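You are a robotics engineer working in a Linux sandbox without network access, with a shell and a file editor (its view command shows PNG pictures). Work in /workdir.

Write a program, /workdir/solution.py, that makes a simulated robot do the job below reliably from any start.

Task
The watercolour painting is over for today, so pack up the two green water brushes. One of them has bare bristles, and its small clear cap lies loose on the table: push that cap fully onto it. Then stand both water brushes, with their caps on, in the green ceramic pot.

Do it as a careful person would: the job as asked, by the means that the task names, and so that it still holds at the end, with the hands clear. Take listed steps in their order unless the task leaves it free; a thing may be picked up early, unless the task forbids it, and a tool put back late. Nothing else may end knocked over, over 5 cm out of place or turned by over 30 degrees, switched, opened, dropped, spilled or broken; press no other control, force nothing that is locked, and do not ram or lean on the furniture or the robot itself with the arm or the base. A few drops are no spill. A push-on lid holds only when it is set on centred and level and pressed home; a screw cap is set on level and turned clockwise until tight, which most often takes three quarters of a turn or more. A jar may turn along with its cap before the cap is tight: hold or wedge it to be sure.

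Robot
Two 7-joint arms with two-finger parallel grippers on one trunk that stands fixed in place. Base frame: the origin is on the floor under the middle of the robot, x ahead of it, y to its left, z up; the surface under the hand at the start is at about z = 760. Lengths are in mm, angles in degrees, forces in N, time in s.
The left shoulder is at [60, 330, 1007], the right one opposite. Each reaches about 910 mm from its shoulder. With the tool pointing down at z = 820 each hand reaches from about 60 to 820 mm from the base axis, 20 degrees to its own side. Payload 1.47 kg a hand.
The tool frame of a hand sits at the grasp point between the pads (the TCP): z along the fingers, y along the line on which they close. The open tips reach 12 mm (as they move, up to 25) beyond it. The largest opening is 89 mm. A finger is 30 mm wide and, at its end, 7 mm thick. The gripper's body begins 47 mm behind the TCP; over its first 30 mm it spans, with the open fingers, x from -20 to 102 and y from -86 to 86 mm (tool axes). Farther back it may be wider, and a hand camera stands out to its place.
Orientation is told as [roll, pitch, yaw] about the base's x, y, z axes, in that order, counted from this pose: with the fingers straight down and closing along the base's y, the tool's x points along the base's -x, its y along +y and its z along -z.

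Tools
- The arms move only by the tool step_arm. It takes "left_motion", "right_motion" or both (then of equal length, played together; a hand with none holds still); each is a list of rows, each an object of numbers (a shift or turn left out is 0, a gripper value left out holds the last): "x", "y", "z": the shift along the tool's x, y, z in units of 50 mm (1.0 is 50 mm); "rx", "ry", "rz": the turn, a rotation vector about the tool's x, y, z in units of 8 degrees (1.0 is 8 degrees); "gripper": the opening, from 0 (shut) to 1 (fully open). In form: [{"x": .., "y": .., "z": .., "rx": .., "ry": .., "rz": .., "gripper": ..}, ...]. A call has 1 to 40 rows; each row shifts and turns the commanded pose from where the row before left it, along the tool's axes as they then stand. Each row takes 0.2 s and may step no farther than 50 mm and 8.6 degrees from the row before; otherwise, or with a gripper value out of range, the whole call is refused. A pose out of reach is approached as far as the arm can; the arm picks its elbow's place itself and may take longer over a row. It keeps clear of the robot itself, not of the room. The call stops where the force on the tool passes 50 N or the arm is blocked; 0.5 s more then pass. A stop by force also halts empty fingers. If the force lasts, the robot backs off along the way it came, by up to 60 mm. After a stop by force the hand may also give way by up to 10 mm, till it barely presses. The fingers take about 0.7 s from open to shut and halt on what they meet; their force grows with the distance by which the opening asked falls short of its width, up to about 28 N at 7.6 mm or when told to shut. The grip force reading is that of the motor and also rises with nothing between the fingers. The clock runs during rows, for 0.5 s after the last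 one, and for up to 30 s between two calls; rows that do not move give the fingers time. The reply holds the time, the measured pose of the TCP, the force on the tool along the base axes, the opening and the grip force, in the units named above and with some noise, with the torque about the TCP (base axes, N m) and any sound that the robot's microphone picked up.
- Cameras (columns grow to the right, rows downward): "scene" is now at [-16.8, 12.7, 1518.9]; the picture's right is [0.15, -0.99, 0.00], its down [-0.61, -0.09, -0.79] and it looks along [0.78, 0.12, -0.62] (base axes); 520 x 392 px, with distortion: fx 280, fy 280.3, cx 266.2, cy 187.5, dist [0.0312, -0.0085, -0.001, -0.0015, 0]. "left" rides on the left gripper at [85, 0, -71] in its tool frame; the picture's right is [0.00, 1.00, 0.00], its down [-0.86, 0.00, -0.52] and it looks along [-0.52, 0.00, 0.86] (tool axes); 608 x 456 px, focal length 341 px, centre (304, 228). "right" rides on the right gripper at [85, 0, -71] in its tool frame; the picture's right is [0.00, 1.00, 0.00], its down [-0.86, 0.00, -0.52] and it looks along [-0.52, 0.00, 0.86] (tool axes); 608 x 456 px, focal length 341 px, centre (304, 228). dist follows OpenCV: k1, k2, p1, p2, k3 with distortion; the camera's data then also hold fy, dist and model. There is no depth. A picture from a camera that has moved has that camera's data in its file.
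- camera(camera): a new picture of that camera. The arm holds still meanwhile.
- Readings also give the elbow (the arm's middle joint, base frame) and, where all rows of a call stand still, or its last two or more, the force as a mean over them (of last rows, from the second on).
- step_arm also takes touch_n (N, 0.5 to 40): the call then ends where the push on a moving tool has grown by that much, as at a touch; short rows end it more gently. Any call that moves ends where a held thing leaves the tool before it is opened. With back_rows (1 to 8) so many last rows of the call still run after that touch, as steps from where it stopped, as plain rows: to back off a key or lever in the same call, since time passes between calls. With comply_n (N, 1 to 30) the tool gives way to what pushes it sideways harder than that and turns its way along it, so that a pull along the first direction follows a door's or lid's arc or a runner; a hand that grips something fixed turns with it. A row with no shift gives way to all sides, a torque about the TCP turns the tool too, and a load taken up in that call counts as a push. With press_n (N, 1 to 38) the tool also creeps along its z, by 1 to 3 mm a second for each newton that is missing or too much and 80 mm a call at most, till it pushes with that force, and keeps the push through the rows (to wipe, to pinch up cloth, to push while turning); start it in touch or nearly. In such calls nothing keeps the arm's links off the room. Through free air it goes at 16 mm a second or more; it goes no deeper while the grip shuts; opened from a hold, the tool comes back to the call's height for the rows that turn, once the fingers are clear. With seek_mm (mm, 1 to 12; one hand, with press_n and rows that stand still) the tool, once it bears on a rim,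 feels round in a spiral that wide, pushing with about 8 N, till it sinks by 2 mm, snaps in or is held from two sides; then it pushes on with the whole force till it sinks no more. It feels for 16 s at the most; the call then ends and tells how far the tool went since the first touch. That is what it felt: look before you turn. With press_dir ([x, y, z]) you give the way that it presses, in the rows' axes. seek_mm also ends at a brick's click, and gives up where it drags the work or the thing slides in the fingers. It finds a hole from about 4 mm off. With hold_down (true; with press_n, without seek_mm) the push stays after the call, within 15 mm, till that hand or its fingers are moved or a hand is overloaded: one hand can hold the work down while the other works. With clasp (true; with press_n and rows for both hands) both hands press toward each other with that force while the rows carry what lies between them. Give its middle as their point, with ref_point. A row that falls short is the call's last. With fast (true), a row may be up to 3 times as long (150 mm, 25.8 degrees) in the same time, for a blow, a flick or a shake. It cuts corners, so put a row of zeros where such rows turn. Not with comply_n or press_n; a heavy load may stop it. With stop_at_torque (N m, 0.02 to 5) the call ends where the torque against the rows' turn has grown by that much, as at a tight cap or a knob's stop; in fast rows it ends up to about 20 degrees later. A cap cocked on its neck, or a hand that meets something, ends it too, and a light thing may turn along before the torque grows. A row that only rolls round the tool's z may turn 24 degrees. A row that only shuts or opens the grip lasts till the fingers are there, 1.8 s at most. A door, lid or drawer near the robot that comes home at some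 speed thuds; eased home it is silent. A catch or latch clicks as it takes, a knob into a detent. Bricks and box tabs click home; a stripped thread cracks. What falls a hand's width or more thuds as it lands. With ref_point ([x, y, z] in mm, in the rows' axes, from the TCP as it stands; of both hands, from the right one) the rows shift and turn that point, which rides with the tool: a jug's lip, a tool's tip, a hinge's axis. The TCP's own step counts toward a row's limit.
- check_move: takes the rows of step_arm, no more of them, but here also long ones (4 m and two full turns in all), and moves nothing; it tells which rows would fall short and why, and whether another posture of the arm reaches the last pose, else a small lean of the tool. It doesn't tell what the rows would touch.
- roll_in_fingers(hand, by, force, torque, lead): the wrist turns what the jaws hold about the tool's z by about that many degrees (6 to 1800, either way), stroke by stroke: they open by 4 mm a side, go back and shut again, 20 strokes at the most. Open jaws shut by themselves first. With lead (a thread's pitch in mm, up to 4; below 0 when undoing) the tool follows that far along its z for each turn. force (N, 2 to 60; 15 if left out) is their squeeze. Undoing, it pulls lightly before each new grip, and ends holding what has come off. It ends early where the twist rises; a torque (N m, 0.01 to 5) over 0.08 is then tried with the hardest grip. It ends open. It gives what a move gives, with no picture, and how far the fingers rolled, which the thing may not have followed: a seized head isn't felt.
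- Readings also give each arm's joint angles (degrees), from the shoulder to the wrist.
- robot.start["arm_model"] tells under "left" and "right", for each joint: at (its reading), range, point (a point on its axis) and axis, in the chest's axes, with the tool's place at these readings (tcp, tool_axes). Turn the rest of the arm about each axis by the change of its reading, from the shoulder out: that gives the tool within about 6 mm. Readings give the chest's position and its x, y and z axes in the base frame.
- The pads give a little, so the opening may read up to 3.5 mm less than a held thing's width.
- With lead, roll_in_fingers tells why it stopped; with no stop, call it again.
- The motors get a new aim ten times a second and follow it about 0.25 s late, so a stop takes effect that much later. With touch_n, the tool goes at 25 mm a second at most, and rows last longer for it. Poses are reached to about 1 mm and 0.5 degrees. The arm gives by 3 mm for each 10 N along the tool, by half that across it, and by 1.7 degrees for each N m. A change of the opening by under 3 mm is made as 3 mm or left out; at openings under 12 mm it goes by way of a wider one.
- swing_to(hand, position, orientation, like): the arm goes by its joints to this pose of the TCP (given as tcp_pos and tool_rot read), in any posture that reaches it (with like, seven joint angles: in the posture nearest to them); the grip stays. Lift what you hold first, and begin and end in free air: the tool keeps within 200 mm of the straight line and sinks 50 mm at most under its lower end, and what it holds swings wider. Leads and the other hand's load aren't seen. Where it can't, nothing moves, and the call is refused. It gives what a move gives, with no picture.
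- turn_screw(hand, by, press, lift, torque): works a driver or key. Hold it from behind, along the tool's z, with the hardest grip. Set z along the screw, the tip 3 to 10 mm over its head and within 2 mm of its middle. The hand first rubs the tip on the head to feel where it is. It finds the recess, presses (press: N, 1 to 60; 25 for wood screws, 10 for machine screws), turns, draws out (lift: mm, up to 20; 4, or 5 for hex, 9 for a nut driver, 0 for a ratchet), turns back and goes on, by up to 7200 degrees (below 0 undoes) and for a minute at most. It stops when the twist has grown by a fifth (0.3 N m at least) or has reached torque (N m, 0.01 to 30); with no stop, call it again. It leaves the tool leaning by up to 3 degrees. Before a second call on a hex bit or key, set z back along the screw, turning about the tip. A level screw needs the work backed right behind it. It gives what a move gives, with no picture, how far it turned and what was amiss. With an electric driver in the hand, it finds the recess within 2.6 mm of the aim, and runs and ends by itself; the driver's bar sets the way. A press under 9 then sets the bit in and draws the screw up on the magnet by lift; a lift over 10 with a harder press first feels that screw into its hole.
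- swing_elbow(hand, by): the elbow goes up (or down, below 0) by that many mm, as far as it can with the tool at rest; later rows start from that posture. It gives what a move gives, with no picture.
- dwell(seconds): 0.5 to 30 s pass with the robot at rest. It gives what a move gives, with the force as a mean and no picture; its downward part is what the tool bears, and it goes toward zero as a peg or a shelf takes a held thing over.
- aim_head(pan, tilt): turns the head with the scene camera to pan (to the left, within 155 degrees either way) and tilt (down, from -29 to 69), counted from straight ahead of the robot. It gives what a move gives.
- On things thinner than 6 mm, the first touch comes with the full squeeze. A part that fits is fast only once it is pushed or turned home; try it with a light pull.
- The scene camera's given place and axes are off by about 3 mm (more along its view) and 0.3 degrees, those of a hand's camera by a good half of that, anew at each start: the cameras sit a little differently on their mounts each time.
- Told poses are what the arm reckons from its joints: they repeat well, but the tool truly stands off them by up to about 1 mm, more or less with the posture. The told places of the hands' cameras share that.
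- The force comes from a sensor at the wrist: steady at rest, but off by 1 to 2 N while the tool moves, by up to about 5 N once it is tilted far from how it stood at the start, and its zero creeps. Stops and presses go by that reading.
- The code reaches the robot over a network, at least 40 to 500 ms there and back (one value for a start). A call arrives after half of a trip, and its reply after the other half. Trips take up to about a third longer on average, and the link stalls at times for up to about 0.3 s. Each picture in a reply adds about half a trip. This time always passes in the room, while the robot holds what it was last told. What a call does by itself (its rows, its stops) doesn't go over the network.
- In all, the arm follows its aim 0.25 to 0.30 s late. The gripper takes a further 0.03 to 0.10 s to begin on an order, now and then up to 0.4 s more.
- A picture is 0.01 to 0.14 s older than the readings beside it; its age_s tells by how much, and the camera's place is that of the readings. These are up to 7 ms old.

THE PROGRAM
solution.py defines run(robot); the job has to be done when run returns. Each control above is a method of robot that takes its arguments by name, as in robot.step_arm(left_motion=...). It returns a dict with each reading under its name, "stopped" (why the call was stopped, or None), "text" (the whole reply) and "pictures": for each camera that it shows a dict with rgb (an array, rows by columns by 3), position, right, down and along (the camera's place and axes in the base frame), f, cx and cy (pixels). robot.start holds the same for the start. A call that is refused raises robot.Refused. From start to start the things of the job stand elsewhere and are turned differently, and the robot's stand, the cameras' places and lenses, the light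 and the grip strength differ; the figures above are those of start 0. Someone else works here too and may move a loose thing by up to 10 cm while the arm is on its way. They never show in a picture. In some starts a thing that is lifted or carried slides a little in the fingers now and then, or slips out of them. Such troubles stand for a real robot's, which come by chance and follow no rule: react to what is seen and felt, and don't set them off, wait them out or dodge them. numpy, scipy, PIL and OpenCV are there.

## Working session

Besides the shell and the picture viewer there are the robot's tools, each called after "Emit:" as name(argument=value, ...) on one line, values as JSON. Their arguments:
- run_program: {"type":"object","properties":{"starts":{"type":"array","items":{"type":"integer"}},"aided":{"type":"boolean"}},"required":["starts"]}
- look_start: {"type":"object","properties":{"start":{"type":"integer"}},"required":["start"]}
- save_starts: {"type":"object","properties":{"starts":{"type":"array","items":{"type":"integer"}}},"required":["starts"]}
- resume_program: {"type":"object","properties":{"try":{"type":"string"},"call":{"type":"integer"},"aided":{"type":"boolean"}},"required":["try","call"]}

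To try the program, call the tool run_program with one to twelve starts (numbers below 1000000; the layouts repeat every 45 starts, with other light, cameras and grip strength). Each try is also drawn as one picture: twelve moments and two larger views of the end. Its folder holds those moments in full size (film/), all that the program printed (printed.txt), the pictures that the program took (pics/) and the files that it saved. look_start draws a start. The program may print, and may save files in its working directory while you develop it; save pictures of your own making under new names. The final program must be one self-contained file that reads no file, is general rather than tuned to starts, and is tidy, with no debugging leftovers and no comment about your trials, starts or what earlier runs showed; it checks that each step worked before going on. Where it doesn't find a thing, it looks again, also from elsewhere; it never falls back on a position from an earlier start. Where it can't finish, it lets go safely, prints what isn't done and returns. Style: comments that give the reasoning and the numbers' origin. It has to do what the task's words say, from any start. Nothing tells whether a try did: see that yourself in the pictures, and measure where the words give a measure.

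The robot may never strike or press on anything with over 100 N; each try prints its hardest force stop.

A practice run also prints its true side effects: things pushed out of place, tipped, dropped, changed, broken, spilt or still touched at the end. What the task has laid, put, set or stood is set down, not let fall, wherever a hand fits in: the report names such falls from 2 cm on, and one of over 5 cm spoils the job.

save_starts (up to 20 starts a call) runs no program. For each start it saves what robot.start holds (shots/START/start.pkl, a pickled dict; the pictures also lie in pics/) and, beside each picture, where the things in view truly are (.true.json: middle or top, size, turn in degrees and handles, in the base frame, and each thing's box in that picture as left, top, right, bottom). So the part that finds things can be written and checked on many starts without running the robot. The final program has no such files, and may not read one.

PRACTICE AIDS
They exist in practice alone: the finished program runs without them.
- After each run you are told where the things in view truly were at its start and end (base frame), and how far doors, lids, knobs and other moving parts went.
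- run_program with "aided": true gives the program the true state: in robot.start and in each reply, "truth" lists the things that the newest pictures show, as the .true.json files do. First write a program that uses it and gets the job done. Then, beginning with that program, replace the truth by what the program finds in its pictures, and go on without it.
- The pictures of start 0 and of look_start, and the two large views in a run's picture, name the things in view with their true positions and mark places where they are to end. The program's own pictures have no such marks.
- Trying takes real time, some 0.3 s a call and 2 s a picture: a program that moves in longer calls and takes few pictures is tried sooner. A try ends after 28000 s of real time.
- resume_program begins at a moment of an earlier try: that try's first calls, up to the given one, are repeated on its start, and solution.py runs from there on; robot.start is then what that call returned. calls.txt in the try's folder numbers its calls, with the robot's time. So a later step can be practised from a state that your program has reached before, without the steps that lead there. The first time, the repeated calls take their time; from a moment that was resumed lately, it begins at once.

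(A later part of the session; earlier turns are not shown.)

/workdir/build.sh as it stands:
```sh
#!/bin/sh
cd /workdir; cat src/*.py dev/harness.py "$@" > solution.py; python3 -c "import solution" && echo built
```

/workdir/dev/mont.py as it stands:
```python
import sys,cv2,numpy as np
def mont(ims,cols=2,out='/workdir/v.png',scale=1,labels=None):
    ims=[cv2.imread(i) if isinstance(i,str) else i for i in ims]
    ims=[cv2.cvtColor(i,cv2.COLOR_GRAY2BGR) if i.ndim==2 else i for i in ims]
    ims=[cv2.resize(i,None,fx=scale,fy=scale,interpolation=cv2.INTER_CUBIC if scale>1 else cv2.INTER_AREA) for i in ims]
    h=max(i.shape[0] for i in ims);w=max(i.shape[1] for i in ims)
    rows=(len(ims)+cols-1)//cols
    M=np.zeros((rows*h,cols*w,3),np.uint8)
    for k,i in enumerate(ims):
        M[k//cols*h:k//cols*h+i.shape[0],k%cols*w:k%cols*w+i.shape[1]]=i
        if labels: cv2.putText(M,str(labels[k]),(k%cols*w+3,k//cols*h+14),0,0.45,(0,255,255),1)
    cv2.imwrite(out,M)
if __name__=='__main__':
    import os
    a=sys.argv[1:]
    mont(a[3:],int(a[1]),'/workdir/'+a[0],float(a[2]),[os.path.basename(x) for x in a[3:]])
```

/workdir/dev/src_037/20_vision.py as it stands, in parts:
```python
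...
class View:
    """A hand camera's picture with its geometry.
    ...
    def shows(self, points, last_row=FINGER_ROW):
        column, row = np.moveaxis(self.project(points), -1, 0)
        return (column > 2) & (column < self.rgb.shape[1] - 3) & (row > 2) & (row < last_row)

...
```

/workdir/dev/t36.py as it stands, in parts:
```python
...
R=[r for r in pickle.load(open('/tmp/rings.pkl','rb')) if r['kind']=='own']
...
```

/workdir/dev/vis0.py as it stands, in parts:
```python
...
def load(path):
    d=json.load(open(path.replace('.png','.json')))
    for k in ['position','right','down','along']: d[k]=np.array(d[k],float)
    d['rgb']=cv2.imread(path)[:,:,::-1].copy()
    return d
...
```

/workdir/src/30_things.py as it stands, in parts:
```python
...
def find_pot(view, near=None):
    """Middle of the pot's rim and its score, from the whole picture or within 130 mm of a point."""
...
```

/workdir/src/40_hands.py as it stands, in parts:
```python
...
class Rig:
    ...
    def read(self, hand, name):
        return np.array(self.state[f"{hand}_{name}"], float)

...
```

Emit:
run_program(starts=[478,486,490,494,502,509])

```text
start 478: the program ran to its end; ended at 355 s after 225 calls; force stops 0; side effects: none; picture: runs/040_start478/film.png
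truly, at the start (base frame, mm): painting water brush middle [702.0, -132.0, 768.0], turned -179.0 degrees; spare water brush middle [755.0, 247.0, 768.0], turned -79.0 degrees; brush pot middle [621.0, 93.0, 810.0], turned 20.0 degrees; stamped watercolour card middle [718.0, 41.0, 760.0], its own corners [[635.0, 137.0, 760.0], [643.0, -81.0, 760.0], [771.0, -75.0, 760.0], [844.0, 146.0, 760.0]], 100% lying open; black gesso jar lid middle [719.0, 320.0, 814.0], turned 5.0 degrees; spare water brush cap middle [696.0, 235.0, 771.0], turned -79.0 degrees; black gesso jar middle [719.0, 320.0, 789.0], turned 5.0 degrees
truly, at the end (base frame, mm): painting water brush middle [617.0, 67.0, 841.0], turned -104.0 degrees; brush pot top [624.0, 94.0, 767.0], turned 21.0 degrees; spare water brush middle [612.0, 88.0, 832.0], turned -118.0 degrees; flat gesso brush middle [709.0, 584.0, 765.0], turned -2.0 degrees; black ink pad lid middle [710.0, -670.0, 774.0], turned -94.0 degrees; black ink pad middle [710.0, -670.0, 767.0], turned -94.0 degrees; white art board middle [710.0, -450.0, 761.0], turned -3.0 degrees; heat tool cord middle [745.0, 590.0, 767.0]; heat tool middle [772.0, 461.0, 782.0], turned 86.0 degrees; black gesso jar lid middle [719.0, 320.0, 814.0], turned 5.0 degrees; black gesso jar middle [719.0, 320.0, 789.0], turned 5.0 degrees
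truly, parts that move: upper clip handle turns from 0 (shut) to 24 (open) degrees: -0 at the start, -0 to -0 on the way, -0 at the end; journal cover turns from 0 (shut) to 189 (open) degrees: -0 at the start, -0 to -0 on the way, -0 at the end; heat tool switch slides from 0 (shut) to 8 (open) mm: 0 at the start, 0 to 0 on the way, 0 at the end

start 486: the program ran to its end; ended at 422 s after 248 calls; force stops 0; side effects: none; picture: runs/040_start486/film.png
truly, at the start (base frame, mm): painting water brush middle [652.0, -132.0, 768.0], turned -179.0 degrees; brush pot top [407.0, -63.0, 767.0], turned 85.0 degrees; spare water brush middle [705.0, 247.0, 768.0], turned -79.0 degrees; brush pot middle [407.0, -63.0, 810.0], turned 85.0 degrees; stamped watercolour card middle [667.0, 41.0, 760.0], its own corners [[584.0, 137.0, 760.0], [593.0, -81.0, 760.0], [722.0, -75.0, 760.0], [794.0, 146.0, 760.0]], 100% lying open; black gesso jar lid middle [669.0, 320.0, 814.0], turned 5.0 degrees; spare water brush cap middle [646.0, 235.0, 771.0], turned -79.0 degrees; black gesso jar middle [669.0, 320.0, 789.0], turned 5.0 degrees; quarter sheet of kitchen paper middle [725.0, -295.0, 760.0], its own corners [[663.0, -248.0, 760.0], [678.0, -357.0, 760.0], [787.0, -342.0, 760.0], [772.0, -233.0, 760.0]], 100% lying open; upper clip handle middle [712.0, 285.0, 770.0], turned to -0.0 degrees (shut 0.0, open 24.0); wide letter clip middle [715.0, 281.0, 764.0], turned -142.0 degrees
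truly, at the end (base frame, mm): painting water brush middle [417.0, -87.0, 840.0], turned -119.0 degrees; spare water brush middle [399.0, -77.0, 832.0], turned -13.0 degrees; flat gesso brush middle [659.0, 584.0, 765.0], turned -2.0 degrees; black ink pad lid middle [660.0, -670.0, 774.0], turned -94.0 degrees; black ink pad middle [660.0, -670.0, 767.0], turned -94.0 degrees; heat tool cord middle [695.0, 590.0, 767.0]; white art board middle [660.0, -450.0, 761.0], turned -3.0 degrees; heat tool middle [722.0, 461.0, 782.0], turned 86.0 degrees; black gesso jar lid middle [669.0, 320.0, 814.0], turned 5.0 degrees; black gesso jar middle [669.0, 320.0, 789.0], turned 5.0 degrees; upper clip handle middle [712.0, 285.0, 770.0], turned to -0.0 degrees (shut 0.0, open 24.0); quarter sheet of kitchen paper middle [725.0, -295.0, 760.0], its own corners [[663.0, -248.0, 760.0], [678.0, -357.0, 760.0], [787.0, -342.0, 760.0], [772.0, -233.0, 760.0]], 100% lying open; peony rubber stamp middle [840.0, -525.0, 771.0], turned -95.0 degrees; tulip rubber stamp middle [835.0, -635.0, 771.0], turned -87.0 degrees
truly, parts that move: upper clip handle turns from 0 (shut) to 24 (open) degrees: -0 at the start, -0 to -0 on the way, -0 at the end; heat tool switch slides from 0 (shut) to 8 (open) mm: 0 at the start, 0 to 0 on the way, 0 at the end; journal cover turns from 0 (shut) to 189 (open) degrees: -0 at the start, -0 to -0 on the way, -0 at the end

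start 490: the program ran to its end; ended at 434 s after 243 calls; force stops 0; side effects: none; picture: runs/040_start490/film.png
truly, at the start (base frame, mm): painting water brush middle [652.0, -182.0, 768.0], turned -179.0 degrees; spare water brush middle [705.0, 197.0, 768.0], turned -79.0 degrees; brush pot middle [435.0, 373.0, 810.0], turned -74.0 degrees; white art board middle [660.0, -500.0, 761.0], turned -3.0 degrees; black gesso jar lid middle [669.0, 270.0, 814.0], turned 5.0 degrees; spare water brush cap middle [646.0, 185.0, 771.0], turned -79.0 degrees; black gesso jar middle [669.0, 270.0, 789.0], turned 5.0 degrees; black ink pad lid middle [660.0, -720.0, 774.0], turned -94.0 degrees; black ink pad middle [660.0, -720.0, 767.0], turned -94.0 degrees; upper clip handle middle [712.0, 235.0, 770.0], turned to -0.0 degrees (shut 0.0, open 24.0); heat tool switch middle [719.0, 375.0, 804.0], slid to 0.0 (shut 0.0, open 8.0); wide letter clip middle [715.0, 231.0, 764.0], turned -142.0 degrees
truly, at the end (base frame, mm): painting water brush middle [429.0, 347.0, 840.0], turned -105.0 degrees; brush pot top [435.0, 373.0, 767.0], turned -74.0 degrees; spare water brush middle [447.0, 351.0, 838.0], turned 2.0 degrees; painting water brush cap middle [430.0, 333.0, 899.0], turned -18.0 degrees; spare water brush cap middle [443.0, 332.0, 895.0], turned 2.0 degrees; brush pot middle [435.0, 373.0, 810.0], turned -74.0 degrees; flat gesso brush middle [659.0, 534.0, 765.0], turned -2.0 degrees; white art board middle [660.0, -500.0, 761.0], turned -3.0 degrees; heat tool cord middle [695.0, 540.0, 767.0]; black ink pad lid middle [660.0, -720.0, 774.0], turned -94.0 degrees; black ink pad middle [660.0, -720.0, 767.0], turned -94.0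 degrees; heat tool middle [722.0, 411.0, 782.0], turned 86.0 degrees; black gesso jar lid middle [669.0, 270.0, 814.0], turned 5.0 degrees; quarter sheet of kitchen paper middle [725.0, -345.0, 760.0], its own corners [[663.0, -298.0, 760.0], [678.0, -407.0, 760.0], [787.0, -392.0, 760.0], [772.0, -283.0, 760.0]], 100% lying open; black gesso jar middle [669.0, 270.0, 789.0], turned 5.0 degrees; sprig rubber stamp middle [830.0, -470.0, 771.0], turned -86.0 degrees
truly, parts that move: upper clip handle turns from 0 (shut) to 24 (open) degrees: -0 at the start, -0 to -0 on the way, -0 at the end; heat tool switch slides from 0 (shut) to 8 (open) mm: 0 at the start, 0 to 0 on the way, 0 at the end; journal cover turns from 0 (shut) to 189 (open) degrees: -0 at the start, -0 to -0 on the way, -0 at the end

start 494: the program ran to its end; ended at 610 s after 406 calls; force stops 0; side effects: none; picture: runs/040_start494/film.png
truly, at the start (base frame, mm): painting water brush middle [702.0, -232.0, 768.0], turned -179.0 degrees; spare water brush middle [755.0, 147.0, 768.0], turned -79.0 degrees; brush pot middle [517.0, 239.0, 810.0], turned -35.0 degrees; black gesso jar lid middle [719.0, 220.0, 814.0], turned 5.0 degrees; black gesso jar middle [719.0, 220.0, 789.0], turned 5.0 degrees; spare water brush cap middle [696.0, 135.0, 771.0], turned -79.0 degrees; white art board middle [710.0, -550.0, 761.0], turned -3.0 degrees; black ink pad lid middle [710.0, -770.0, 774.0], turned -94.0 degrees; heat tool switch middle [769.0, 325.0, 804.0], slid to 0.0 (shut 0.0, open 8.0); black ink pad middle [710.0, -770.0, 767.0], turned -94.0 degrees; upper clip handle middle [762.0, 185.0, 770.0], turned to -0.0 degrees (shut 0.0, open 24.0); wide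 letter clip middle [765.0, 181.0, 764.0], turned -142.0 degrees; heat tool middle [772.0, 361.0, 782.0], turned 86.0 degrees; painting water brush cap middle [800.0, 130.0, 765.0], turned -112.0 degrees; flat gesso brush middle [709.0, 484.0, 765.0], turned -2.0 degrees; heat tool cord middle [745.0, 490.0, 767.0]
truly, at the end (base frame, mm): painting water brush middle [497.0, 222.0, 840.0], turned -62.0 degrees; spare water brush middle [516.0, 228.0, 831.0], turned 65.0 degrees; white art board middle [710.0, -550.0, 761.0], turned -3.0 degrees; flat gesso brush middle [709.0, 484.0, 765.0], turned -2.0 degrees; painting water brush cap middle [485.0, 216.0, 898.0], turned 8.0 degrees; heat tool cord middle [745.0, 489.0, 767.0]; brush pot middle [517.0, 239.0, 810.0], turned -35.0 degrees; spare water brush cap middle [499.0, 199.0, 881.0], turned 65.0 degrees; black ink pad lid middle [710.0, -770.0, 774.0], turned -94.0 degrees; black ink pad middle [710.0, -770.0, 767.0], turned -94.0 degrees; quarter sheet of kitchen paper middle [775.0, -395.0, 760.0], its own corners [[713.0, -348.0, 760.0], [728.0, -457.0, 760.0], [837.0, -442.0, 760.0], [822.0, -333.0, 760.0]], 100% lying open; heat tool middle [772.0, 361.0, 782.0], turned 86.0 degrees
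truly, parts that move: heat tool switch slides from 0 (shut) to 8 (open) mm: 0 at the start, 0 to 0 on the way, 0 at the end; upper clip handle turns from 0 (shut) to 24 (open) degrees: -0 at the start, -0 to -0 on the way, -0 at the end; journal cover turns from 0 (shut) to 189 (open) degrees: -0 at the start, -0 to -0 on the way, -0 at the end
Trying again: the right arm was stopped: stopped in row 9 (right hand): the held thing left the tool; the commanded pose is now the measured one.
Trying again: a finger met something 6 mm above the table.
Trying again: the left arm was stopped: stopped in row 2 (left hand): the held thing left the tool; the commanded pose is now the measured one.

start 502: the program ran to its end; ended at 373 s after 245 calls; force stops 0; side effects: none; picture: runs/040_start502/film.png
truly, at the start (base frame, mm): painting water brush middle [652.0, -182.0, 768.0], turned -179.0 degrees; spare water brush middle [705.0, 197.0, 768.0], turned -79.0 degrees; black gesso jar lid middle [669.0, 270.0, 814.0], turned 5.0 degrees; black gesso jar middle [669.0, 270.0, 789.0], turned 5.0 degrees; heat tool switch middle [719.0, 375.0, 804.0], slid to 0.0 (shut 0.0, open 8.0); spare water brush cap middle [646.0, 185.0, 771.0], turned -79.0 degrees; upper clip handle middle [712.0, 235.0, 770.0], turned to -0.0 degrees (shut 0.0, open 24.0); heat tool middle [722.0, 411.0, 782.0], turned 86.0 degrees; wide letter clip middle [715.0, 231.0, 764.0], turned -142.0 degrees; stamped watercolour card middle [667.0, -9.0, 760.0], its own corners [[584.0, 87.0, 760.0], [593.0, -131.0, 760.0], [722.0, -125.0, 760.0], [794.0, 96.0, 760.0]], 100% lying open; matte medium cap middle [844.0, 218.0, 863.0], turned -38.0 degrees; painting water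 brush cap middle [750.0, 180.0, 765.0], turned -112.0 degrees; brush pot middle [332.0, 180.0, 810.0], turned -97.0 degrees; matte medium bottle middle [844.0, 218.0, 814.0], turned -38.0 degrees; heat tool cord middle [695.0, 540.0, 767.0]; flat gesso brush middle [659.0, 534.0, 765.0], turned -2.0 degrees
truly, at the end (base frame, mm): painting water brush middle [344.0, 186.0, 832.0], turned -134.0 degrees; brush pot top [332.0, 180.0, 767.0], turned -97.0 degrees; spare water brush middle [328.0, 194.0, 831.0], turned 149.0 degrees; flat gesso brush middle [659.0, 534.0, 765.0], turned -2.0 degrees; white art board middle [660.0, -500.0, 761.0], turned -3.0 degrees; heat tool cord middle [695.0, 540.0, 767.0]; black ink pad lid middle [660.0, -720.0, 774.0], turned -94.0 degrees; black ink pad middle [660.0, -720.0, 767.0], turned -94.0 degrees; spare water brush cap middle [345.0, 221.0, 882.0], turned 149.0 degrees; painting water brush cap middle [356.0, 217.0, 882.0], turned -51.0 degrees; heat tool middle [722.0, 411.0, 782.0], turned 86.0 degrees; black gesso jar lid middle [669.0, 270.0, 814.0], turned 5.0 degrees; black gesso jar middle [669.0, 270.0, 789.0], turned 5.0 degrees; quarter sheet of kitchen paper middle [725.0, -345.0, 760.0], its own corners [[663.0, -298.0, 760.0], [678.0, -407.0, 760.0], [787.0, -392.0, 760.0], [772.0, -283.0, 760.0]], 100% lying open; brush pot middle [332.0, 180.0, 810.0], turned -97.0 degrees; peony rubber stamp middle [840.0, -575.0, 771.0], turned -95.0 degrees
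truly, parts that move: heat tool switch slides from 0 (shut) to 8 (open) mm: 0 at the start, 0 to 0 on the way, 0 at the end; upper clip handle turns from 0 (shut) to 24 (open) degrees: -0 at the start, -0 to -0 on the way, -0 at the end; journal cover turns from 0 (shut) to 189 (open) degrees: -0 at the start, -0 to -0 on the way, -0 at the end

start 509: the program ran to its end; ended at 449 s after 241 calls; force stops 0; side effects: none; picture: runs/040_start509/film.png
truly, at the start (base frame, mm): painting water brush middle [602.0, -232.0, 768.0], turned -179.0 degrees; brush pot top [345.0, 256.0, 767.0], turned -15.0 degrees; spare water brush middle [655.0, 147.0, 768.0], turned -79.0 degrees; brush pot middle [345.0, 256.0, 810.0], turned -15.0 degrees; stamped watercolour card middle [617.0, -59.0, 760.0], its own corners [[534.0, 37.0, 760.0], [543.0, -181.0, 760.0], [672.0, -175.0, 760.0], [744.0, 46.0, 760.0]], 100% lying open; black gesso jar lid middle [619.0, 220.0, 814.0], turned 5.0 degrees; black gesso jar middle [619.0, 220.0, 789.0], turned 5.0 degrees; spare water brush cap middle [596.0, 135.0, 771.0], turned -79.0 degrees; heat tool switch middle [669.0, 325.0, 804.0], slid to 0.0 (shut 0.0, open 8.0); upper clip handle middle [662.0, 185.0, 770.0], turned to -0.0 degrees (shut 0.0, open 24.0); wide letter clip middle [665.0, 181.0, 764.0], turned -142.0 degrees; heat tool middle [672.0, 361.0, 782.0], turned 86.0 degrees; black disc magnet middle [779.0, -237.0, 770.0], turned -98.0 degrees; black disc magnet middle [778.0, -257.0, 770.0], turned -84.0 degrees; painting water brush cap middle [700.0, 130.0, 765.0], turned -112.0 degrees; quarter sheet of kitchen paper middle [675.0, -395.0, 760.0], its own corners [[613.0,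 -348.0, 760.0], [628.0, -457.0, 760.0], [737.0, -442.0, 760.0], [722.0, -333.0, 760.0]], 100% lying open
truly, at the end (base frame, mm): painting water brush middle [342.0, 231.0, 840.0], turned -83.0 degrees; brush pot top [345.0, 256.0, 767.0], turned -15.0 degrees; spare water brush middle [355.0, 246.0, 831.0], turned 4.0 degrees; white art board middle [610.0, -550.0, 761.0], turned -3.0 degrees; flat gesso brush middle [609.0, 484.0, 765.0], turned -2.0 degrees; heat tool cord middle [645.0, 490.0, 767.0]; black ink pad lid middle [610.0, -770.0, 774.0], turned -94.0 degrees; black ink pad middle [610.0, -770.0, 767.0], turned -94.0 degrees; quarter sheet of kitchen paper middle [675.0, -395.0, 760.0], its own corners [[613.0, -348.0, 760.0], [628.0, -457.0, 760.0], [737.0, -442.0, 760.0], [722.0, -333.0, 760.0]], 100% lying open; heat tool middle [672.0, 361.0, 782.0], turned 86.0 degrees; painting water brush cap middle [341.0, 215.0, 898.0], turned 7.0 degrees; brush pot middle [345.0, 256.0, 810.0], turned -15.0 degrees; spare water brush cap middle [354.0, 213.0, 882.0], turned 4.0 degrees; sprig rubber stamp middle [780.0, -520.0, 771.0], turned -86.0 degrees; peony rubber stamp middle [790.0, -625.0, 771.0], turned -95.0 degrees; black gesso jar lid middle [619.0, 220.0, 814.0], turned 5.0 degrees
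truly, parts that move: heat tool switch slides from 0 (shut) to 8 (open) mm: 0 at the start, 0 to 0 on the way, 0 at the end; upper clip handle turns from 0 (shut) to 24 (open) degrees: -0 at the start, -0 to -0 on the way, -0 at the end; journal cover turns from 0 (shut) to 189 (open) degrees: -0 at the start, -0 to -0 on the way, -0 at the end
```

```bash
cd /workdir; cat > dev/last.py <<'E'
import sys,glob,json,numpy as np,cv2
sys.path.insert(0,'/workdir/dev')
tiles=[]
for d in sorted(sum((glob.glob('/workdir/runs/'+p) for p in sys.argv[1:]),[])):
    fs=sorted(glob.glob(d+'/pics/*.png'),key=lambda f:int(f.split('/')[-1].split('_')[0]))[-2:]
    for f in fs:
        im=cv2.imread(f)[50:250,170:440]; im=cv2.resize(im,None,fx=1.4,fy=1.4,interpolation=cv2.INTER_CUBIC)
        cv2.putText(im,d.split('/')[-1],(4,14),0,0.5,(0,255,255),1); tiles.append(im)
while len(tiles)%4: tiles.append(0*tiles[0])
cv2.imwrite('/workdir/v.png',np.vstack([np.hstack(tiles[i:i+4]) for i in range(0,len(tiles),4)]))
E
python3 dev/last.py '040*'
```

```text
(no output)
```

View /workdir/v.png

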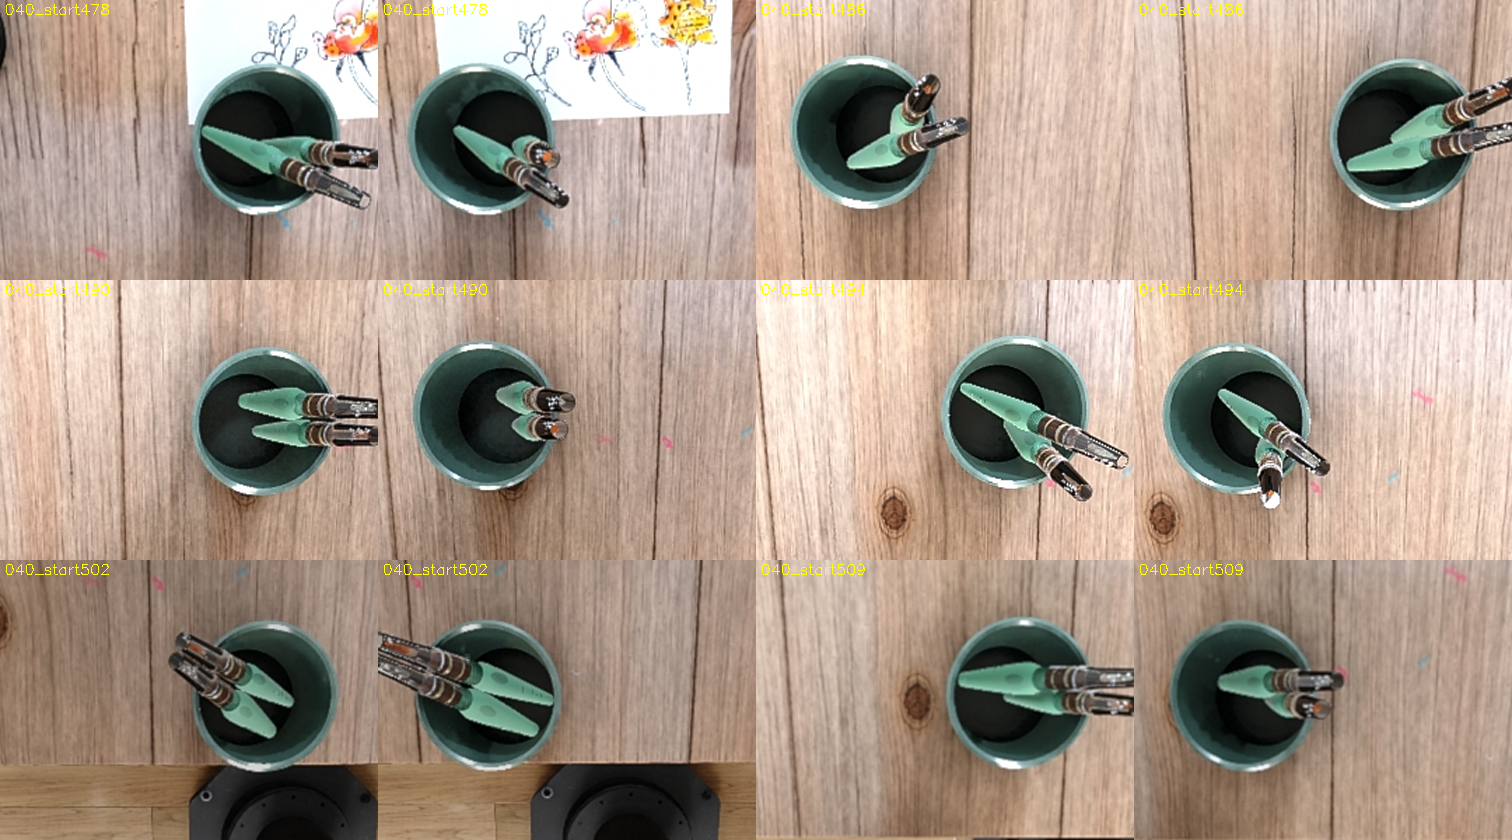

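```bash
cd /workdir; cat > dev/potpos.py <<'E'
import sys,json,glob,pickle
exec(compile(''.join(open(f).read() for f in sorted(glob.glob('/workdir/src/*.py'))),'sol','exec'))
from PIL import Image
np.set_printoptions(suppress=True,precision=1,linewidth=170)
d=sys.argv[1]; pot=np.array([float(sys.argv[2]),float(sys.argv[3]),860])
for f in sorted(glob.glob(d+'/pics/*.json')):
    if 'scene' in f: continue
    p=json.load(open(f)); p['rgb']=np.array(Image.open(f[:-4]+'png').convert('RGB'))
    v=View(p,np.zeros(3),np.ones(3))
    if v.shows(pot) and v.R[2,2]<-0.9:
        print(f.split('/')[-1],*find_pot(v,pot))
E
python3 dev/potpos.py runs/040_start478 621 93; ls runs/040_start478/pics/*.png | tail -16 | xargs -n1 basename | tr '\n' ' '; sed -n 150,230p runs/040_start478/calls.txt | tr '\n' ';'
```

```text
013_left.json [622.   94.5 860. ] 0.9661687016487122
017_left.json [620.8  91.7 860. ] 0.9222275614738464
213_left.json [623.6  93.6 860. ] 0.8681610822677612
216_left.json [622.9  94.  860. ] 0.818103015422821
252_left.json [624.5  94.1 860. ] 0.7177727818489075
255_left.json [623.  93. 860.] 0.7399117946624756
151_right.png 168_left.png 169_right.png 181_left.png 182_right.png 196_right.png 199_left.png 213_left.png 216_left.png 221_left.png 224_left.png 231_left.png 237_right.png 240_left.png 252_left.png 255_left.png 150 190.4 s step_arm;151 191.4 s step_arm;152 192.4 s step_arm;153 193.4 s step_arm;154 194.4 s step_arm;155 195.4 s step_arm;156 195.5 s camera;157 195.6 s camera;158 197.3 s step_arm;159 198.4 s dwell;160 199.6 s step_arm;161 200.6 s step_arm;162 201.8 s step_arm;163 209.3 s check_move;164 214.1 s step_arm;165 214.2 s check_move;166 219.4 s step_arm;167 226.6 s check_move;168 231.1 s step_arm;169 231.1 s camera;170 231.3 s check_move;171 236.1 s step_arm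;172 236.2 s camera;173 239.3 s step_arm;174 247.2 s step_arm;175 249.4 s step_arm;176 250.7 s step_arm;177 251.8 s step_arm;178 254.6 s step_arm;179 254.8 s check_move;180 259.1 s step_arm;181 260.5 s step_arm;182 260.6 s check_move;183 262.2 s step_arm;184 262.3 s camera;185 262.5 s check_move;186 264.5 s step_arm;187 264.5 s camera;188 267.6 s check_move;189 270.6 s step_arm;190 272.0 s step_arm;191 272.0 s camera;192 274.6 s step_arm;193 275.6 s step_arm;194 275.7 s camera;195 277.3 s step_arm;196 278.3 s step_arm;197 280.5 s step_arm;198 281.5 s step_arm;199 282.5 s step_arm;200 283.6 s step_arm;201 283.6 s camera;202 310.1 s check_move;203 313.7 s step_arm;204 314.2 s check_move;205 317.8 s step_arm;206 317.8 s camera;207 318.0 s check_move;208 321.6 s step_arm;209 321.8 s camera;210 325.1 s step_arm;211 333.1 s step_arm;212 335.6 s step_arm;213 336.6 s step_arm;214 339.4 s step_arm;215 339.6 s check_move;216 343.6 s step_arm;217 344.8 s step_arm;218 344.9 s check_move;219 346.5 s step_arm;220 346.6 s camera;221 346.7 s check_move;222 348.7 s step_arm;223 348.8 s camera;224 351.4 s check_move;225 354.9 s step_arm;
```

View /workdir/runs/040_start494/film.png

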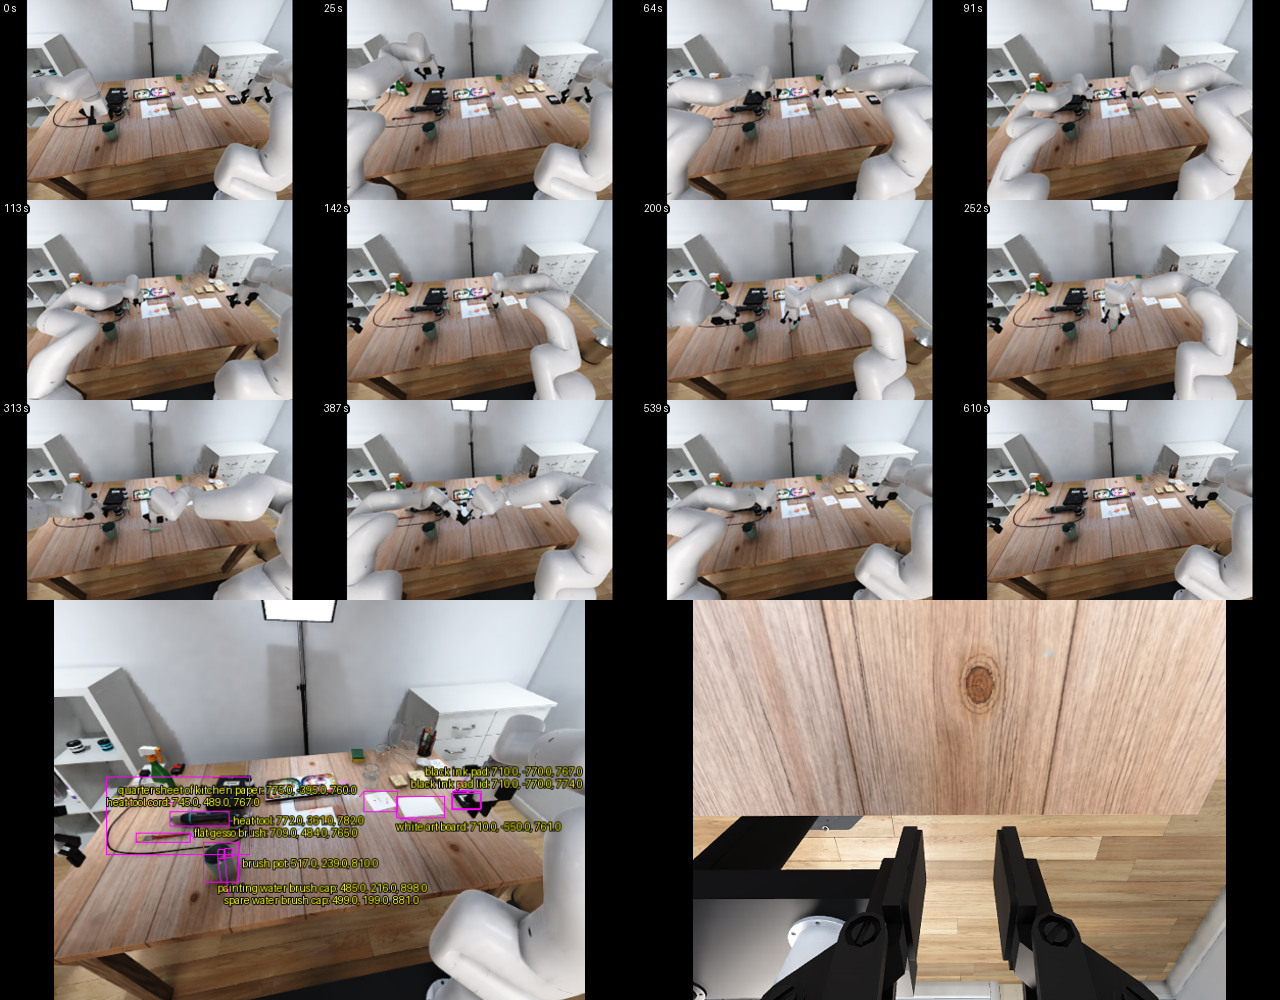

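```bash
cd /workdir; cp solution.py dev/final_040.py; ./build.sh; ls runs/040_start494/pics/*.png | xargs -n1 basename | tr '\n' ' '
```

```text
built
000_left.png 000_right.png 000_scene.png 004_left.png 007_left.png 011_left.png 014_left.png 018_left.png 021_left.png 026_right.png 029_right.png 033_right.png 036_right.png 040_right.png 043_right.png 047_left.png 053_left.png 057_right.png 063_right.png 069_left.png 074_left.png 082_left.png 098_left.png 102_left.png 111_right.png 114_right.png 122_right.png 129_left.png 133_left.png 141_left.png 166_left.png 172_left.png 181_right.png 184_right.png 187_left.png 190_left.png 194_right.png 199_right.png 204_right.png 207_right.png 215_right.png 219_left.png 222_left.png 242_right.png 245_right.png 251_left.png 255_left.png 259_right.png 263_right.png 271_right.png 275_left.png 279_left.png 287_left.png 295_left.png 296_right.png 298_left.png 311_left.png 312_right.png 330_left.png 331_right.png 343_left.png 344_right.png 357_right.png 360_left.png 372_left.png 376_left.png 380_left.png 383_left.png 397_left.png 400_left.png 403_left.png 406_left.png 409_left.png 412_left.png 416_left.png 420_left.png 427_left.png 433_right.png 436_left.png 448_left.png 451_left.png 
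```

Emit:
run_program(starts=[478], aided=true)

```text
start 478: the program ran to its end; ended at 429 s after 254 calls; force stops 0; side effects: none; picture: runs/041_start478/film.png
truly, at the start (base frame, mm): painting water brush middle [702.0, -132.0, 768.0], turned -179.0 degrees; spare water brush middle [755.0, 247.0, 768.0], turned -79.0 degrees; brush pot middle [621.0, 93.0, 810.0], turned 20.0 degrees; stamped watercolour card middle [718.0, 41.0, 760.0], its own corners [[635.0, 137.0, 760.0], [643.0, -81.0, 760.0], [771.0, -75.0, 760.0], [844.0, 146.0, 760.0]], 100% lying open; black gesso jar lid middle [719.0, 320.0, 814.0], turned 5.0 degrees; spare water brush cap middle [696.0, 235.0, 771.0], turned -79.0 degrees; black gesso jar middle [719.0, 320.0, 789.0], turned 5.0 degrees
truly, at the end (base frame, mm): painting water brush middle [600.0, 100.0, 838.0], turned -101.0 degrees; spare water brush middle [618.0, 82.0, 831.0], turned -39.0 degrees; flat gesso brush middle [709.0, 584.0, 765.0], turned -2.0 degrees; black ink pad lid middle [710.0, -670.0, 774.0], turned -94.0 degrees; black ink pad middle [710.0, -670.0, 767.0], turned -94.0 degrees; white art board middle [710.0, -450.0, 761.0], turned -3.0 degrees; heat tool cord middle [745.0, 590.0, 767.0]; heat tool middle [772.0, 461.0, 782.0], turned 86.0 degrees; black gesso jar lid middle [719.0, 320.0, 814.0], turned 5.0 degrees; black gesso jar middle [719.0, 320.0, 789.0], turned 5.0 degrees
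truly, parts that move: upper clip handle turns from 0 (shut) to 24 (open) degrees: -0 at the start, -0 to -0 on the way, -0 at the end; journal cover turns from 0 (shut) to 189 (open) degrees: -0 at the start, -0 to -0 on the way, -0 at the end; heat tool switch slides from 0 (shut) to 8 (open) mm: 0 at the start, 0 to 0 on the way, 0 at the end
```

```bash
cd /workdir; cut -c1-210 runs/041_start478/trace.txt; python3 - <<'E'
import pickle
L=pickle.load(open('/workdir/runs/041_start478/log.pkl','rb'))
for e in L:
    for t in e['truth'] or []:
        if t['name']=='brush pot': print(e['n'],e['tag'],t.get('centre'),t.get('top'),t.get('yaw'))
E
```

```text
[3 12] park right 
[25 43] survey {'left': array([0.06, 1.06, 1.92]), 'right': array([-0.39, -1.04,  0.79])} {'left': array([0.97, 1.  , 1.06]), 'right': array([1.03, 1.  , 1.  ])} pot [621.61  91.23 860.  ] ['capped brush [827.7
[29 53] caps [([800.0, 230.0], 1.34), ([663.0, 85.0], 0.66), ([857.0, 253.0], 0.31)]
[29 53] inspect [752. 246. 768.] ['bare brush [ 704.2 -207.9  764.4] [-0.01  1.    0.05]', 'capped brush [827.4 260.2 764.4] [-0.98 -0.19  0.05]', 'cap [817.8 222.5 766.5] [-0.93  0.37 -0.05]'] cpu 4.5
[33 61] caps [([793.0, -166.0], 0.43), ([782.0, -257.0], 0.41), ([802.0, -174.0], 0.33)]
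[33 61] inspect [ 703. -134.  768.] ['capped brush [827.4 260.2 764.4] [-0.98 -0.19  0.05]', 'cap [817.8 222.5 766.5] [-0.93  0.37 -0.05]', 'bare brush [ 703.3 -206.5  764.4] [-0.01  1.    0.05]'] cpu 3.8
[33 61] plan_grasp right bare brush cost 0.0 proper True [-65.9   0.   20.6] z[ 0.  0. -1.]
[33 61] plan_grasp left cap cost 4.7 proper False [ 1.9  0.  23.1] z[ 0.26 -0.1  -0.96] cpu 3.6
[36 72] sight left cap [817.4 222.7 766.5] [-0.92  0.38 -0.05] [0.68]
[39 76] sight left cap [817.8 222.7 766.5] [-0.92  0.38 -0.05] [0.65]
[42 81] feel_down left early 0.5
[46 84] check_hold left cap c[-17.2   0.1  20.5] w[-0.98 -0.   -0.21] 12.4 true[-16.9   0.3  20.1][-0.97  0.01 -0.23] [0.6]
[46 84] way left [810. 226. 834.] [810. 226. 869.] [713. 275. 884.] [616. 325. 900.] [616. 325. 830.] cpu 0.2
[48 92] feel_down left early -0.5
[50 94] lay_down left left cap [621.  319.  766.5] [-0.71  0.71 -0.05]
[56 102] caps [([608.0, 332.0], 1.34), ([712.0, 446.0], 0.4), ([637.0, 418.0], 0.65), ([598.0, 341.0], 0.54)]
[56 102] inspect [608. 332. 766.] ['capped brush [827.4 260.2 764.4] [-0.98 -0.19  0.05]', 'bare brush [ 703.3 -206.5  764.4] [-0.01  1.    0.05]', 'cap [621.4 318.7 766.5] [-0.72  0.69 -0.05]'] cpu 3.3
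[56 102] plan_grasp right bare brush cost 0.0 proper True [-65.9   0.   20.6] z[ 0.  0. -1.]
[56 102] plan_grasp left cap cost 0.0 proper True [15.5  0.  18.5] z[ 0.  0. -1.]
[59 110] sight right bare brush [ 703.3 -205.9  764.4] [-0.02  1.    0.05] [0.79]
[62 114] sight right bare brush [ 703.2 -205.8  764.4] [-0.01  1.    0.05] [0.78]
[66 120] feel_down right early 0.3
[70 124] check_hold right bare brush c[ 8.3 -0.  17.2] w[ 1.   -0.01 -0.05] 19.1 true[ 7.6 -0.3 17.6][ 1.   -0.01 -0.05] [0.87, 0.8]
[73 128] sight left cap [621.4 318.4 766.5] [-0.76  0.65 -0.05] [0.53]
[76 132] sight left cap [620.8 318.3 766.5] [-0.77  0.64 -0.05] [0.48]
[80 137] feel_down left early 0.2
[84 140] check_hold left cap c[-2.8 -0.  21.2] w[-1.    0.    0.07] 12.4 true[-2.9  0.1 20. ][-1.   -0.04  0.05] [0.96]
[84 140] plan_meeting right left [ 531. -119.  937.] z[ 0.28  0.2  -0.94] cpu 3.3
[84 140] way right [ 702. -140.  830.] [ 702. -140.  830.] [ 616. -129.  883.] [ 531. -119.  937.] [ 531. -119.  937.] cpu 0.0
[85 147] way left [609. 329. 831.] [609. 329. 866.] [591. 171. 910.] [572.  13. 954.] [572.  13. 919.] cpu 0.2
[88 152] check_hold left cap c[-3.1 -0.2 21.8] w[-0.99  0.    0.1 ] 12.4 true[-3.4 -0.8 19.9][-0.92 -0.36 -0.16] [0.94]
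[89 152] check_hold right bare brush c[ 8.3  0.  17.2] w[ 1.   -0.   -0.05] 19.1 true[ 7.1  0.4 17.6][ 1.   -0.01 -0.05] [0.82, 0.75]
[89 152] measure_cap right left cap c[-3.2 -0.2 22. ] w[-0.99  0.    0.1 ] 12.4 true[-3.4 -0.8 19.9][-0.92 -0.36 -0.16] [1.0]
[91 155] measure_brush right left bare brush c[ 7.3  0.  17.8] w[ 1.   -0.   -0.05] 19.1 true[ 7.2  0.3 17.6][ 1.   -0.01 -0.05] | cap c[-4.2  0.2 22. ] w[-0.99  0.    0.1 ] 12.4 true[-3.   0.1 20. ][-1.   -0.0
[94 161] gap right left 2.5 F[ 0.14 -0.   -0.02] w 19.1 12.4
[97 164] press 7 6.7 seq 4/2.0 6/1.6 7/1.7 F[-6.55  1.39  1.83]
[99 166] press 0 -0.3 seq 2/2.2 -0/2.8 F[ 0.48 -0.12  1.96]
[102 167] check_hold right bare brush c[ 6.9 -0.4 18.3] w[ 1.   -0.01 -0.01] 19.1 true[ 8.   0.7 17.4][ 1.   -0.01 -0.05] [0.57]
[107 173] regrip right left 176.0 w 0.0
[114 180] HEARD snap
[114 180] press 44 15.1 seq 0/-3.6 2/-5.7 6/-6.1 8/-6.4 11/-6.5 13/-6.6 15/-8.3 F[-15.06   0.38  -0.59]
[117 183] press 0 -0.1 seq 9/-8.0 3/-7.2 -0/-7.1 F[ 0.06 -0.12  0.27]
[120 184] check_hold right bare brush c[ 7.5 -0.1 17.7] w[ 1.   -0.02  0.03] 19.1 true[ 7.9  0.9 18.3][ 1.   -0.03 -0.  ] [0.67]
[123 188] regrip right left 135.0 w 12.9
[124 190] press -3.6 -3.3 seq -3/0.2 F[3.27 0.88 0.28]
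[127 193] press 0 0.3 seq -1/-0.0 -1/-0.0 0/-0.0 F[-0.24  2.07  2.12]
[130 194] check_hold right bare brush c[ 7.1 -0.6 18.1] w[ 1.   -0.03  0.07] 19.1 true[ 7.7  0.5 17.6][ 1.   -0.04  0.02] [0.63]
[133 198] regrip right left 128 w 13.1
[135 200] plan_standing left n9 foot [ -2.  -6. -93.] way [-0.05 -0.2   0.98] z[-0.25 -0.94 -0.21] wait [ 568. -109.  827.] cpu 6.6
[136 212] park right 
[136 212] way left [503. -60. 918.] [503. -60. 918.] [535. -84. 890.] [ 568. -109.  862.] [ 568. -109.  827.] cpu 0.0
[140 233] park right 
[140 233] watch left [ 676. -260. 1035.] cpu 7.1
[141 233] check_hold left capped brush c[51.7 -0.1 19.4] w[-1.    0.    0.05] 13.1 true[53.3  0.  16.5][ 0.15 -0.99 -0.02] [0.41]
[145 248] feel_down left early 2.5
[145 248] put_in left 
[153 262] look_into_pot 380 [622.31  92.8  860.  ] ['capped brush [621.3  87.3 770. ] [-0.12 -0.24  0.96]']
[153 262] plan_grasp left capped brush cost 1.4 proper True [127.8   1.6  24.3] z[-0.05  0.24 -0.97]
[156 269] sight left capped brush [827.9 259.8 764.4] [-0.98 -0.19  0.05] [0.64]
[160 274] sight left capped brush [828.3 259.  764.4] [-0.98 -0.18  0.05] [0.66]
[165 280] feel_down left early -0.1
[169 284] check_hold left capped brush c[54.1 -0.3 21.2] w[-1.    0.01 -0.04] 13.1 true[53.7  0.2 21.8][-1.   -0.   -0.05] [0.73, 0.67]
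[169 284] plan_standing left n9 foot [ 20.  -2. -93.] way [-0.05 -0.2   0.98] z[-0.25 -0.94 -0.25] wait [ 588. -114.  829.] cpu 19.0
[169 284] way left [703. 231. 834.] [703. 231. 974.] [630.  72. 972.] [557. -88. 969.] [ 588. -114.  829.] cpu 0.8
[173 323] park right 
[173 323] watch left [ 707. -331. 1086.] cpu 7.6
[173 323] way left [ 587. -113.  828.] [ 557.  -87. 1003.] [572. 180. 933.] [587. 447. 863.] [587. 447. 828.] cpu 0.4
[180 342] inspect 420 0.0 [622.  93. 860.] []
[184 349] look_into_pot 380 [624.03  92.56 860.  ] ['capped brush [623.7  86.  770. ] [-0.13 -0.24  0.96]']
[184 349] plan_standing left n9 foot [ 20.  -2. -93.] way [-0.05 -0.2   0.98] z[-0.25 -0.94 -0.25] wait [ 589. -114.  829.] cpu 14.4
[185 370] park right 
[185 370] way left [587. 447. 827.] [587. 447. 862.] [573. 179. 933.] [ 559.  -88. 1004.] [ 589. -114.  829.] cpu 1.3
[189 394] park right 
[189 394] watch left [ 361. -240. 1087.] cpu 7.4
[190 394] check_hold left capped brush c[52.1 -0.2 23.3] w[-1.    0.01  0.01] 13.1 true[52.8  0.  21.2][-1.    0.01 -0.06] [0.44]
[194 409] feel_down left early 2.3
[194 409] put_in left 
[202 422] look_into_pot 380 [622.46  91.66 860.  ] ['capped brush [652.1 106.9 770. ] [-0.47 -0.33  0.82]', 'capped brush [621.6  84.4 770. ] [-0.29  0.2   0.94]']
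[202 422] empty_hands 
[203 428] park left 
[203 428] park right 
2 pair_over [621.0, 93.0, 810.0] None 20.0
5 pair_over [621.0, 93.0, 810.0] None 20.0
7 pair_over None [621.0, 93.0, 767.0] 20.0
7 pair_over [621.0, 93.0, 810.0] None 20.0
9 pair_over [621.0, 93.0, 810.0] None 20.0
11 pair_over [621.0, 93.0, 810.0] None 20.0
13 pair_over [621.0, 93.0, 810.0] None 20.0
15 pair_over [621.0, 93.0, 810.0] None 20.0
17 pair_over [621.0, 93.0, 810.0] None 20.0
19 pair_over [621.0, 93.0, 810.0] None 20.0
21 pair_over [621.0, 93.0, 810.0] None 20.0
23 pair_over None [621.0, 93.0, 767.0] 20.0
23 pair_over [621.0, 93.0, 810.0] None 20.0
25 pair_over [621.0, 93.0, 810.0] None 20.0
27 pair_over [621.0, 93.0, 810.0] None 20.0
29 pair_over None [621.0, 93.0, 767.0] 20.0
29 pair_over [621.0, 93.0, 810.0] None 20.0
31 pair_over None [621.0, 93.0, 767.0] 20.0
31 pair_over [621.0, 93.0, 810.0] None 20.0
33 pair_over None [621.0, 93.0, 767.0] 20.0
33 pair_over [621.0, 93.0, 810.0] None 20.0
36 sight [621.0, 93.0, 810.0] None 20.0
39 sight [621.0, 93.0, 810.0] None 20.0
46 check_hold [621.0, 93.0, 810.0] None 20.0
54 pair_over [621.0, 93.0, 810.0] None 20.0
56 pair_over [621.0, 93.0, 810.0] None 20.0
59 sight [621.0, 93.0, 810.0] None 20.0
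62 sight [621.0, 93.0, 810.0] None 20.0
70 check_hold [621.0, 93.0, 810.0] None 20.0
73 sight [621.0, 93.0, 810.0] None 20.0
76 sight [621.0, 93.0, 810.0] None 20.0
84 check_hold [621.0, 93.0, 810.0] None 20.0
88 check_hold [621.0, 93.0, 810.0] None 20.0
89 check_hold [621.0, 93.0, 810.0] None 20.0
91 measure_brush [621.0, 93.0, 810.0] None 20.0
101 regrip [621.0, 93.0, 810.0] None 20.0
102 check_hold [621.0, 93.0, 810.0] None 20.0
119 regrip [621.0, 93.0, 810.0] None 20.0
120 check_hold [621.0, 93.0, 810.0] None 20.0
129 regrip [621.0, 93.0, 810.0] None 20.0
130 check_hold None [621.0, 93.0, 767.0] 20.0
130 check_hold [621.0, 93.0, 810.0] None 20.0
139 watch None [621.0, 93.0, 767.0] 20.0
139 watch [621.0, 93.0, 810.0] None 20.0
141 check_hold None [621.0, 93.0, 767.0] 20.0
141 check_hold [621.0, 93.0, 810.0] None 20.0
151 pair_over None [623.0, 93.0, 767.0] 20.0
151 pair_over [623.0, 93.0, 810.0] None 20.0
153 pair_over None [623.0, 93.0, 767.0] 20.0
153 pair_over [623.0, 93.0, 810.0] None 20.0
156 sight None [623.0, 93.0, 767.0] 20.0
156 sight [623.0, 93.0, 810.0] None 20.0
160 sight None [623.0, 93.0, 767.0] 20.0
160 sight [623.0, 93.0, 810.0] None 20.0
169 check_hold None [623.0, 93.0, 767.0] 20.0
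169 check_hold [623.0, 93.0, 810.0] None 20.0
172 watch None [623.0, 93.0, 767.0] 20.0
172 watch [623.0, 93.0, 810.0] None 20.0
178 pair_over None [623.0, 93.0, 767.0] 20.0
178 pair_over [623.0, 93.0, 810.0] None 20.0
180 pair_over None [623.0, 93.0, 767.0] 20.0
180 pair_over [623.0, 93.0, 810.0] None 20.0
182 pair_over None [623.0, 93.0, 767.0] 20.0
182 pair_over [623.0, 93.0, 810.0] None 20.0
184 pair_over None [623.0, 93.0, 767.0] 20.0
184 pair_over [623.0, 93.0, 810.0] None 20.0
188 watch None [623.0, 93.0, 767.0] 20.0
188 watch [623.0, 93.0, 810.0] None 20.0
190 check_hold None [623.0, 93.0, 767.0] 20.0
190 check_hold [623.0, 93.0, 810.0] None 20.0
200 pair_over None [623.0, 93.0, 767.0] 20.0
200 pair_over [623.0, 93.0, 810.0] None 20.0
202 pair_over None [623.0, 93.0, 767.0] 20.0
202 pair_over [623.0, 93.0, 810.0] None 20.0
```

```bash
cd /workdir; P=runs/040_start478/pics; python3 dev/mont.py v.png 3 0.8 $P/168_left.png $P/182_right.png $P/196_right.png $P/199_left.png $P/213_left.png $P/216_left.png
```

```text
(no output)
```

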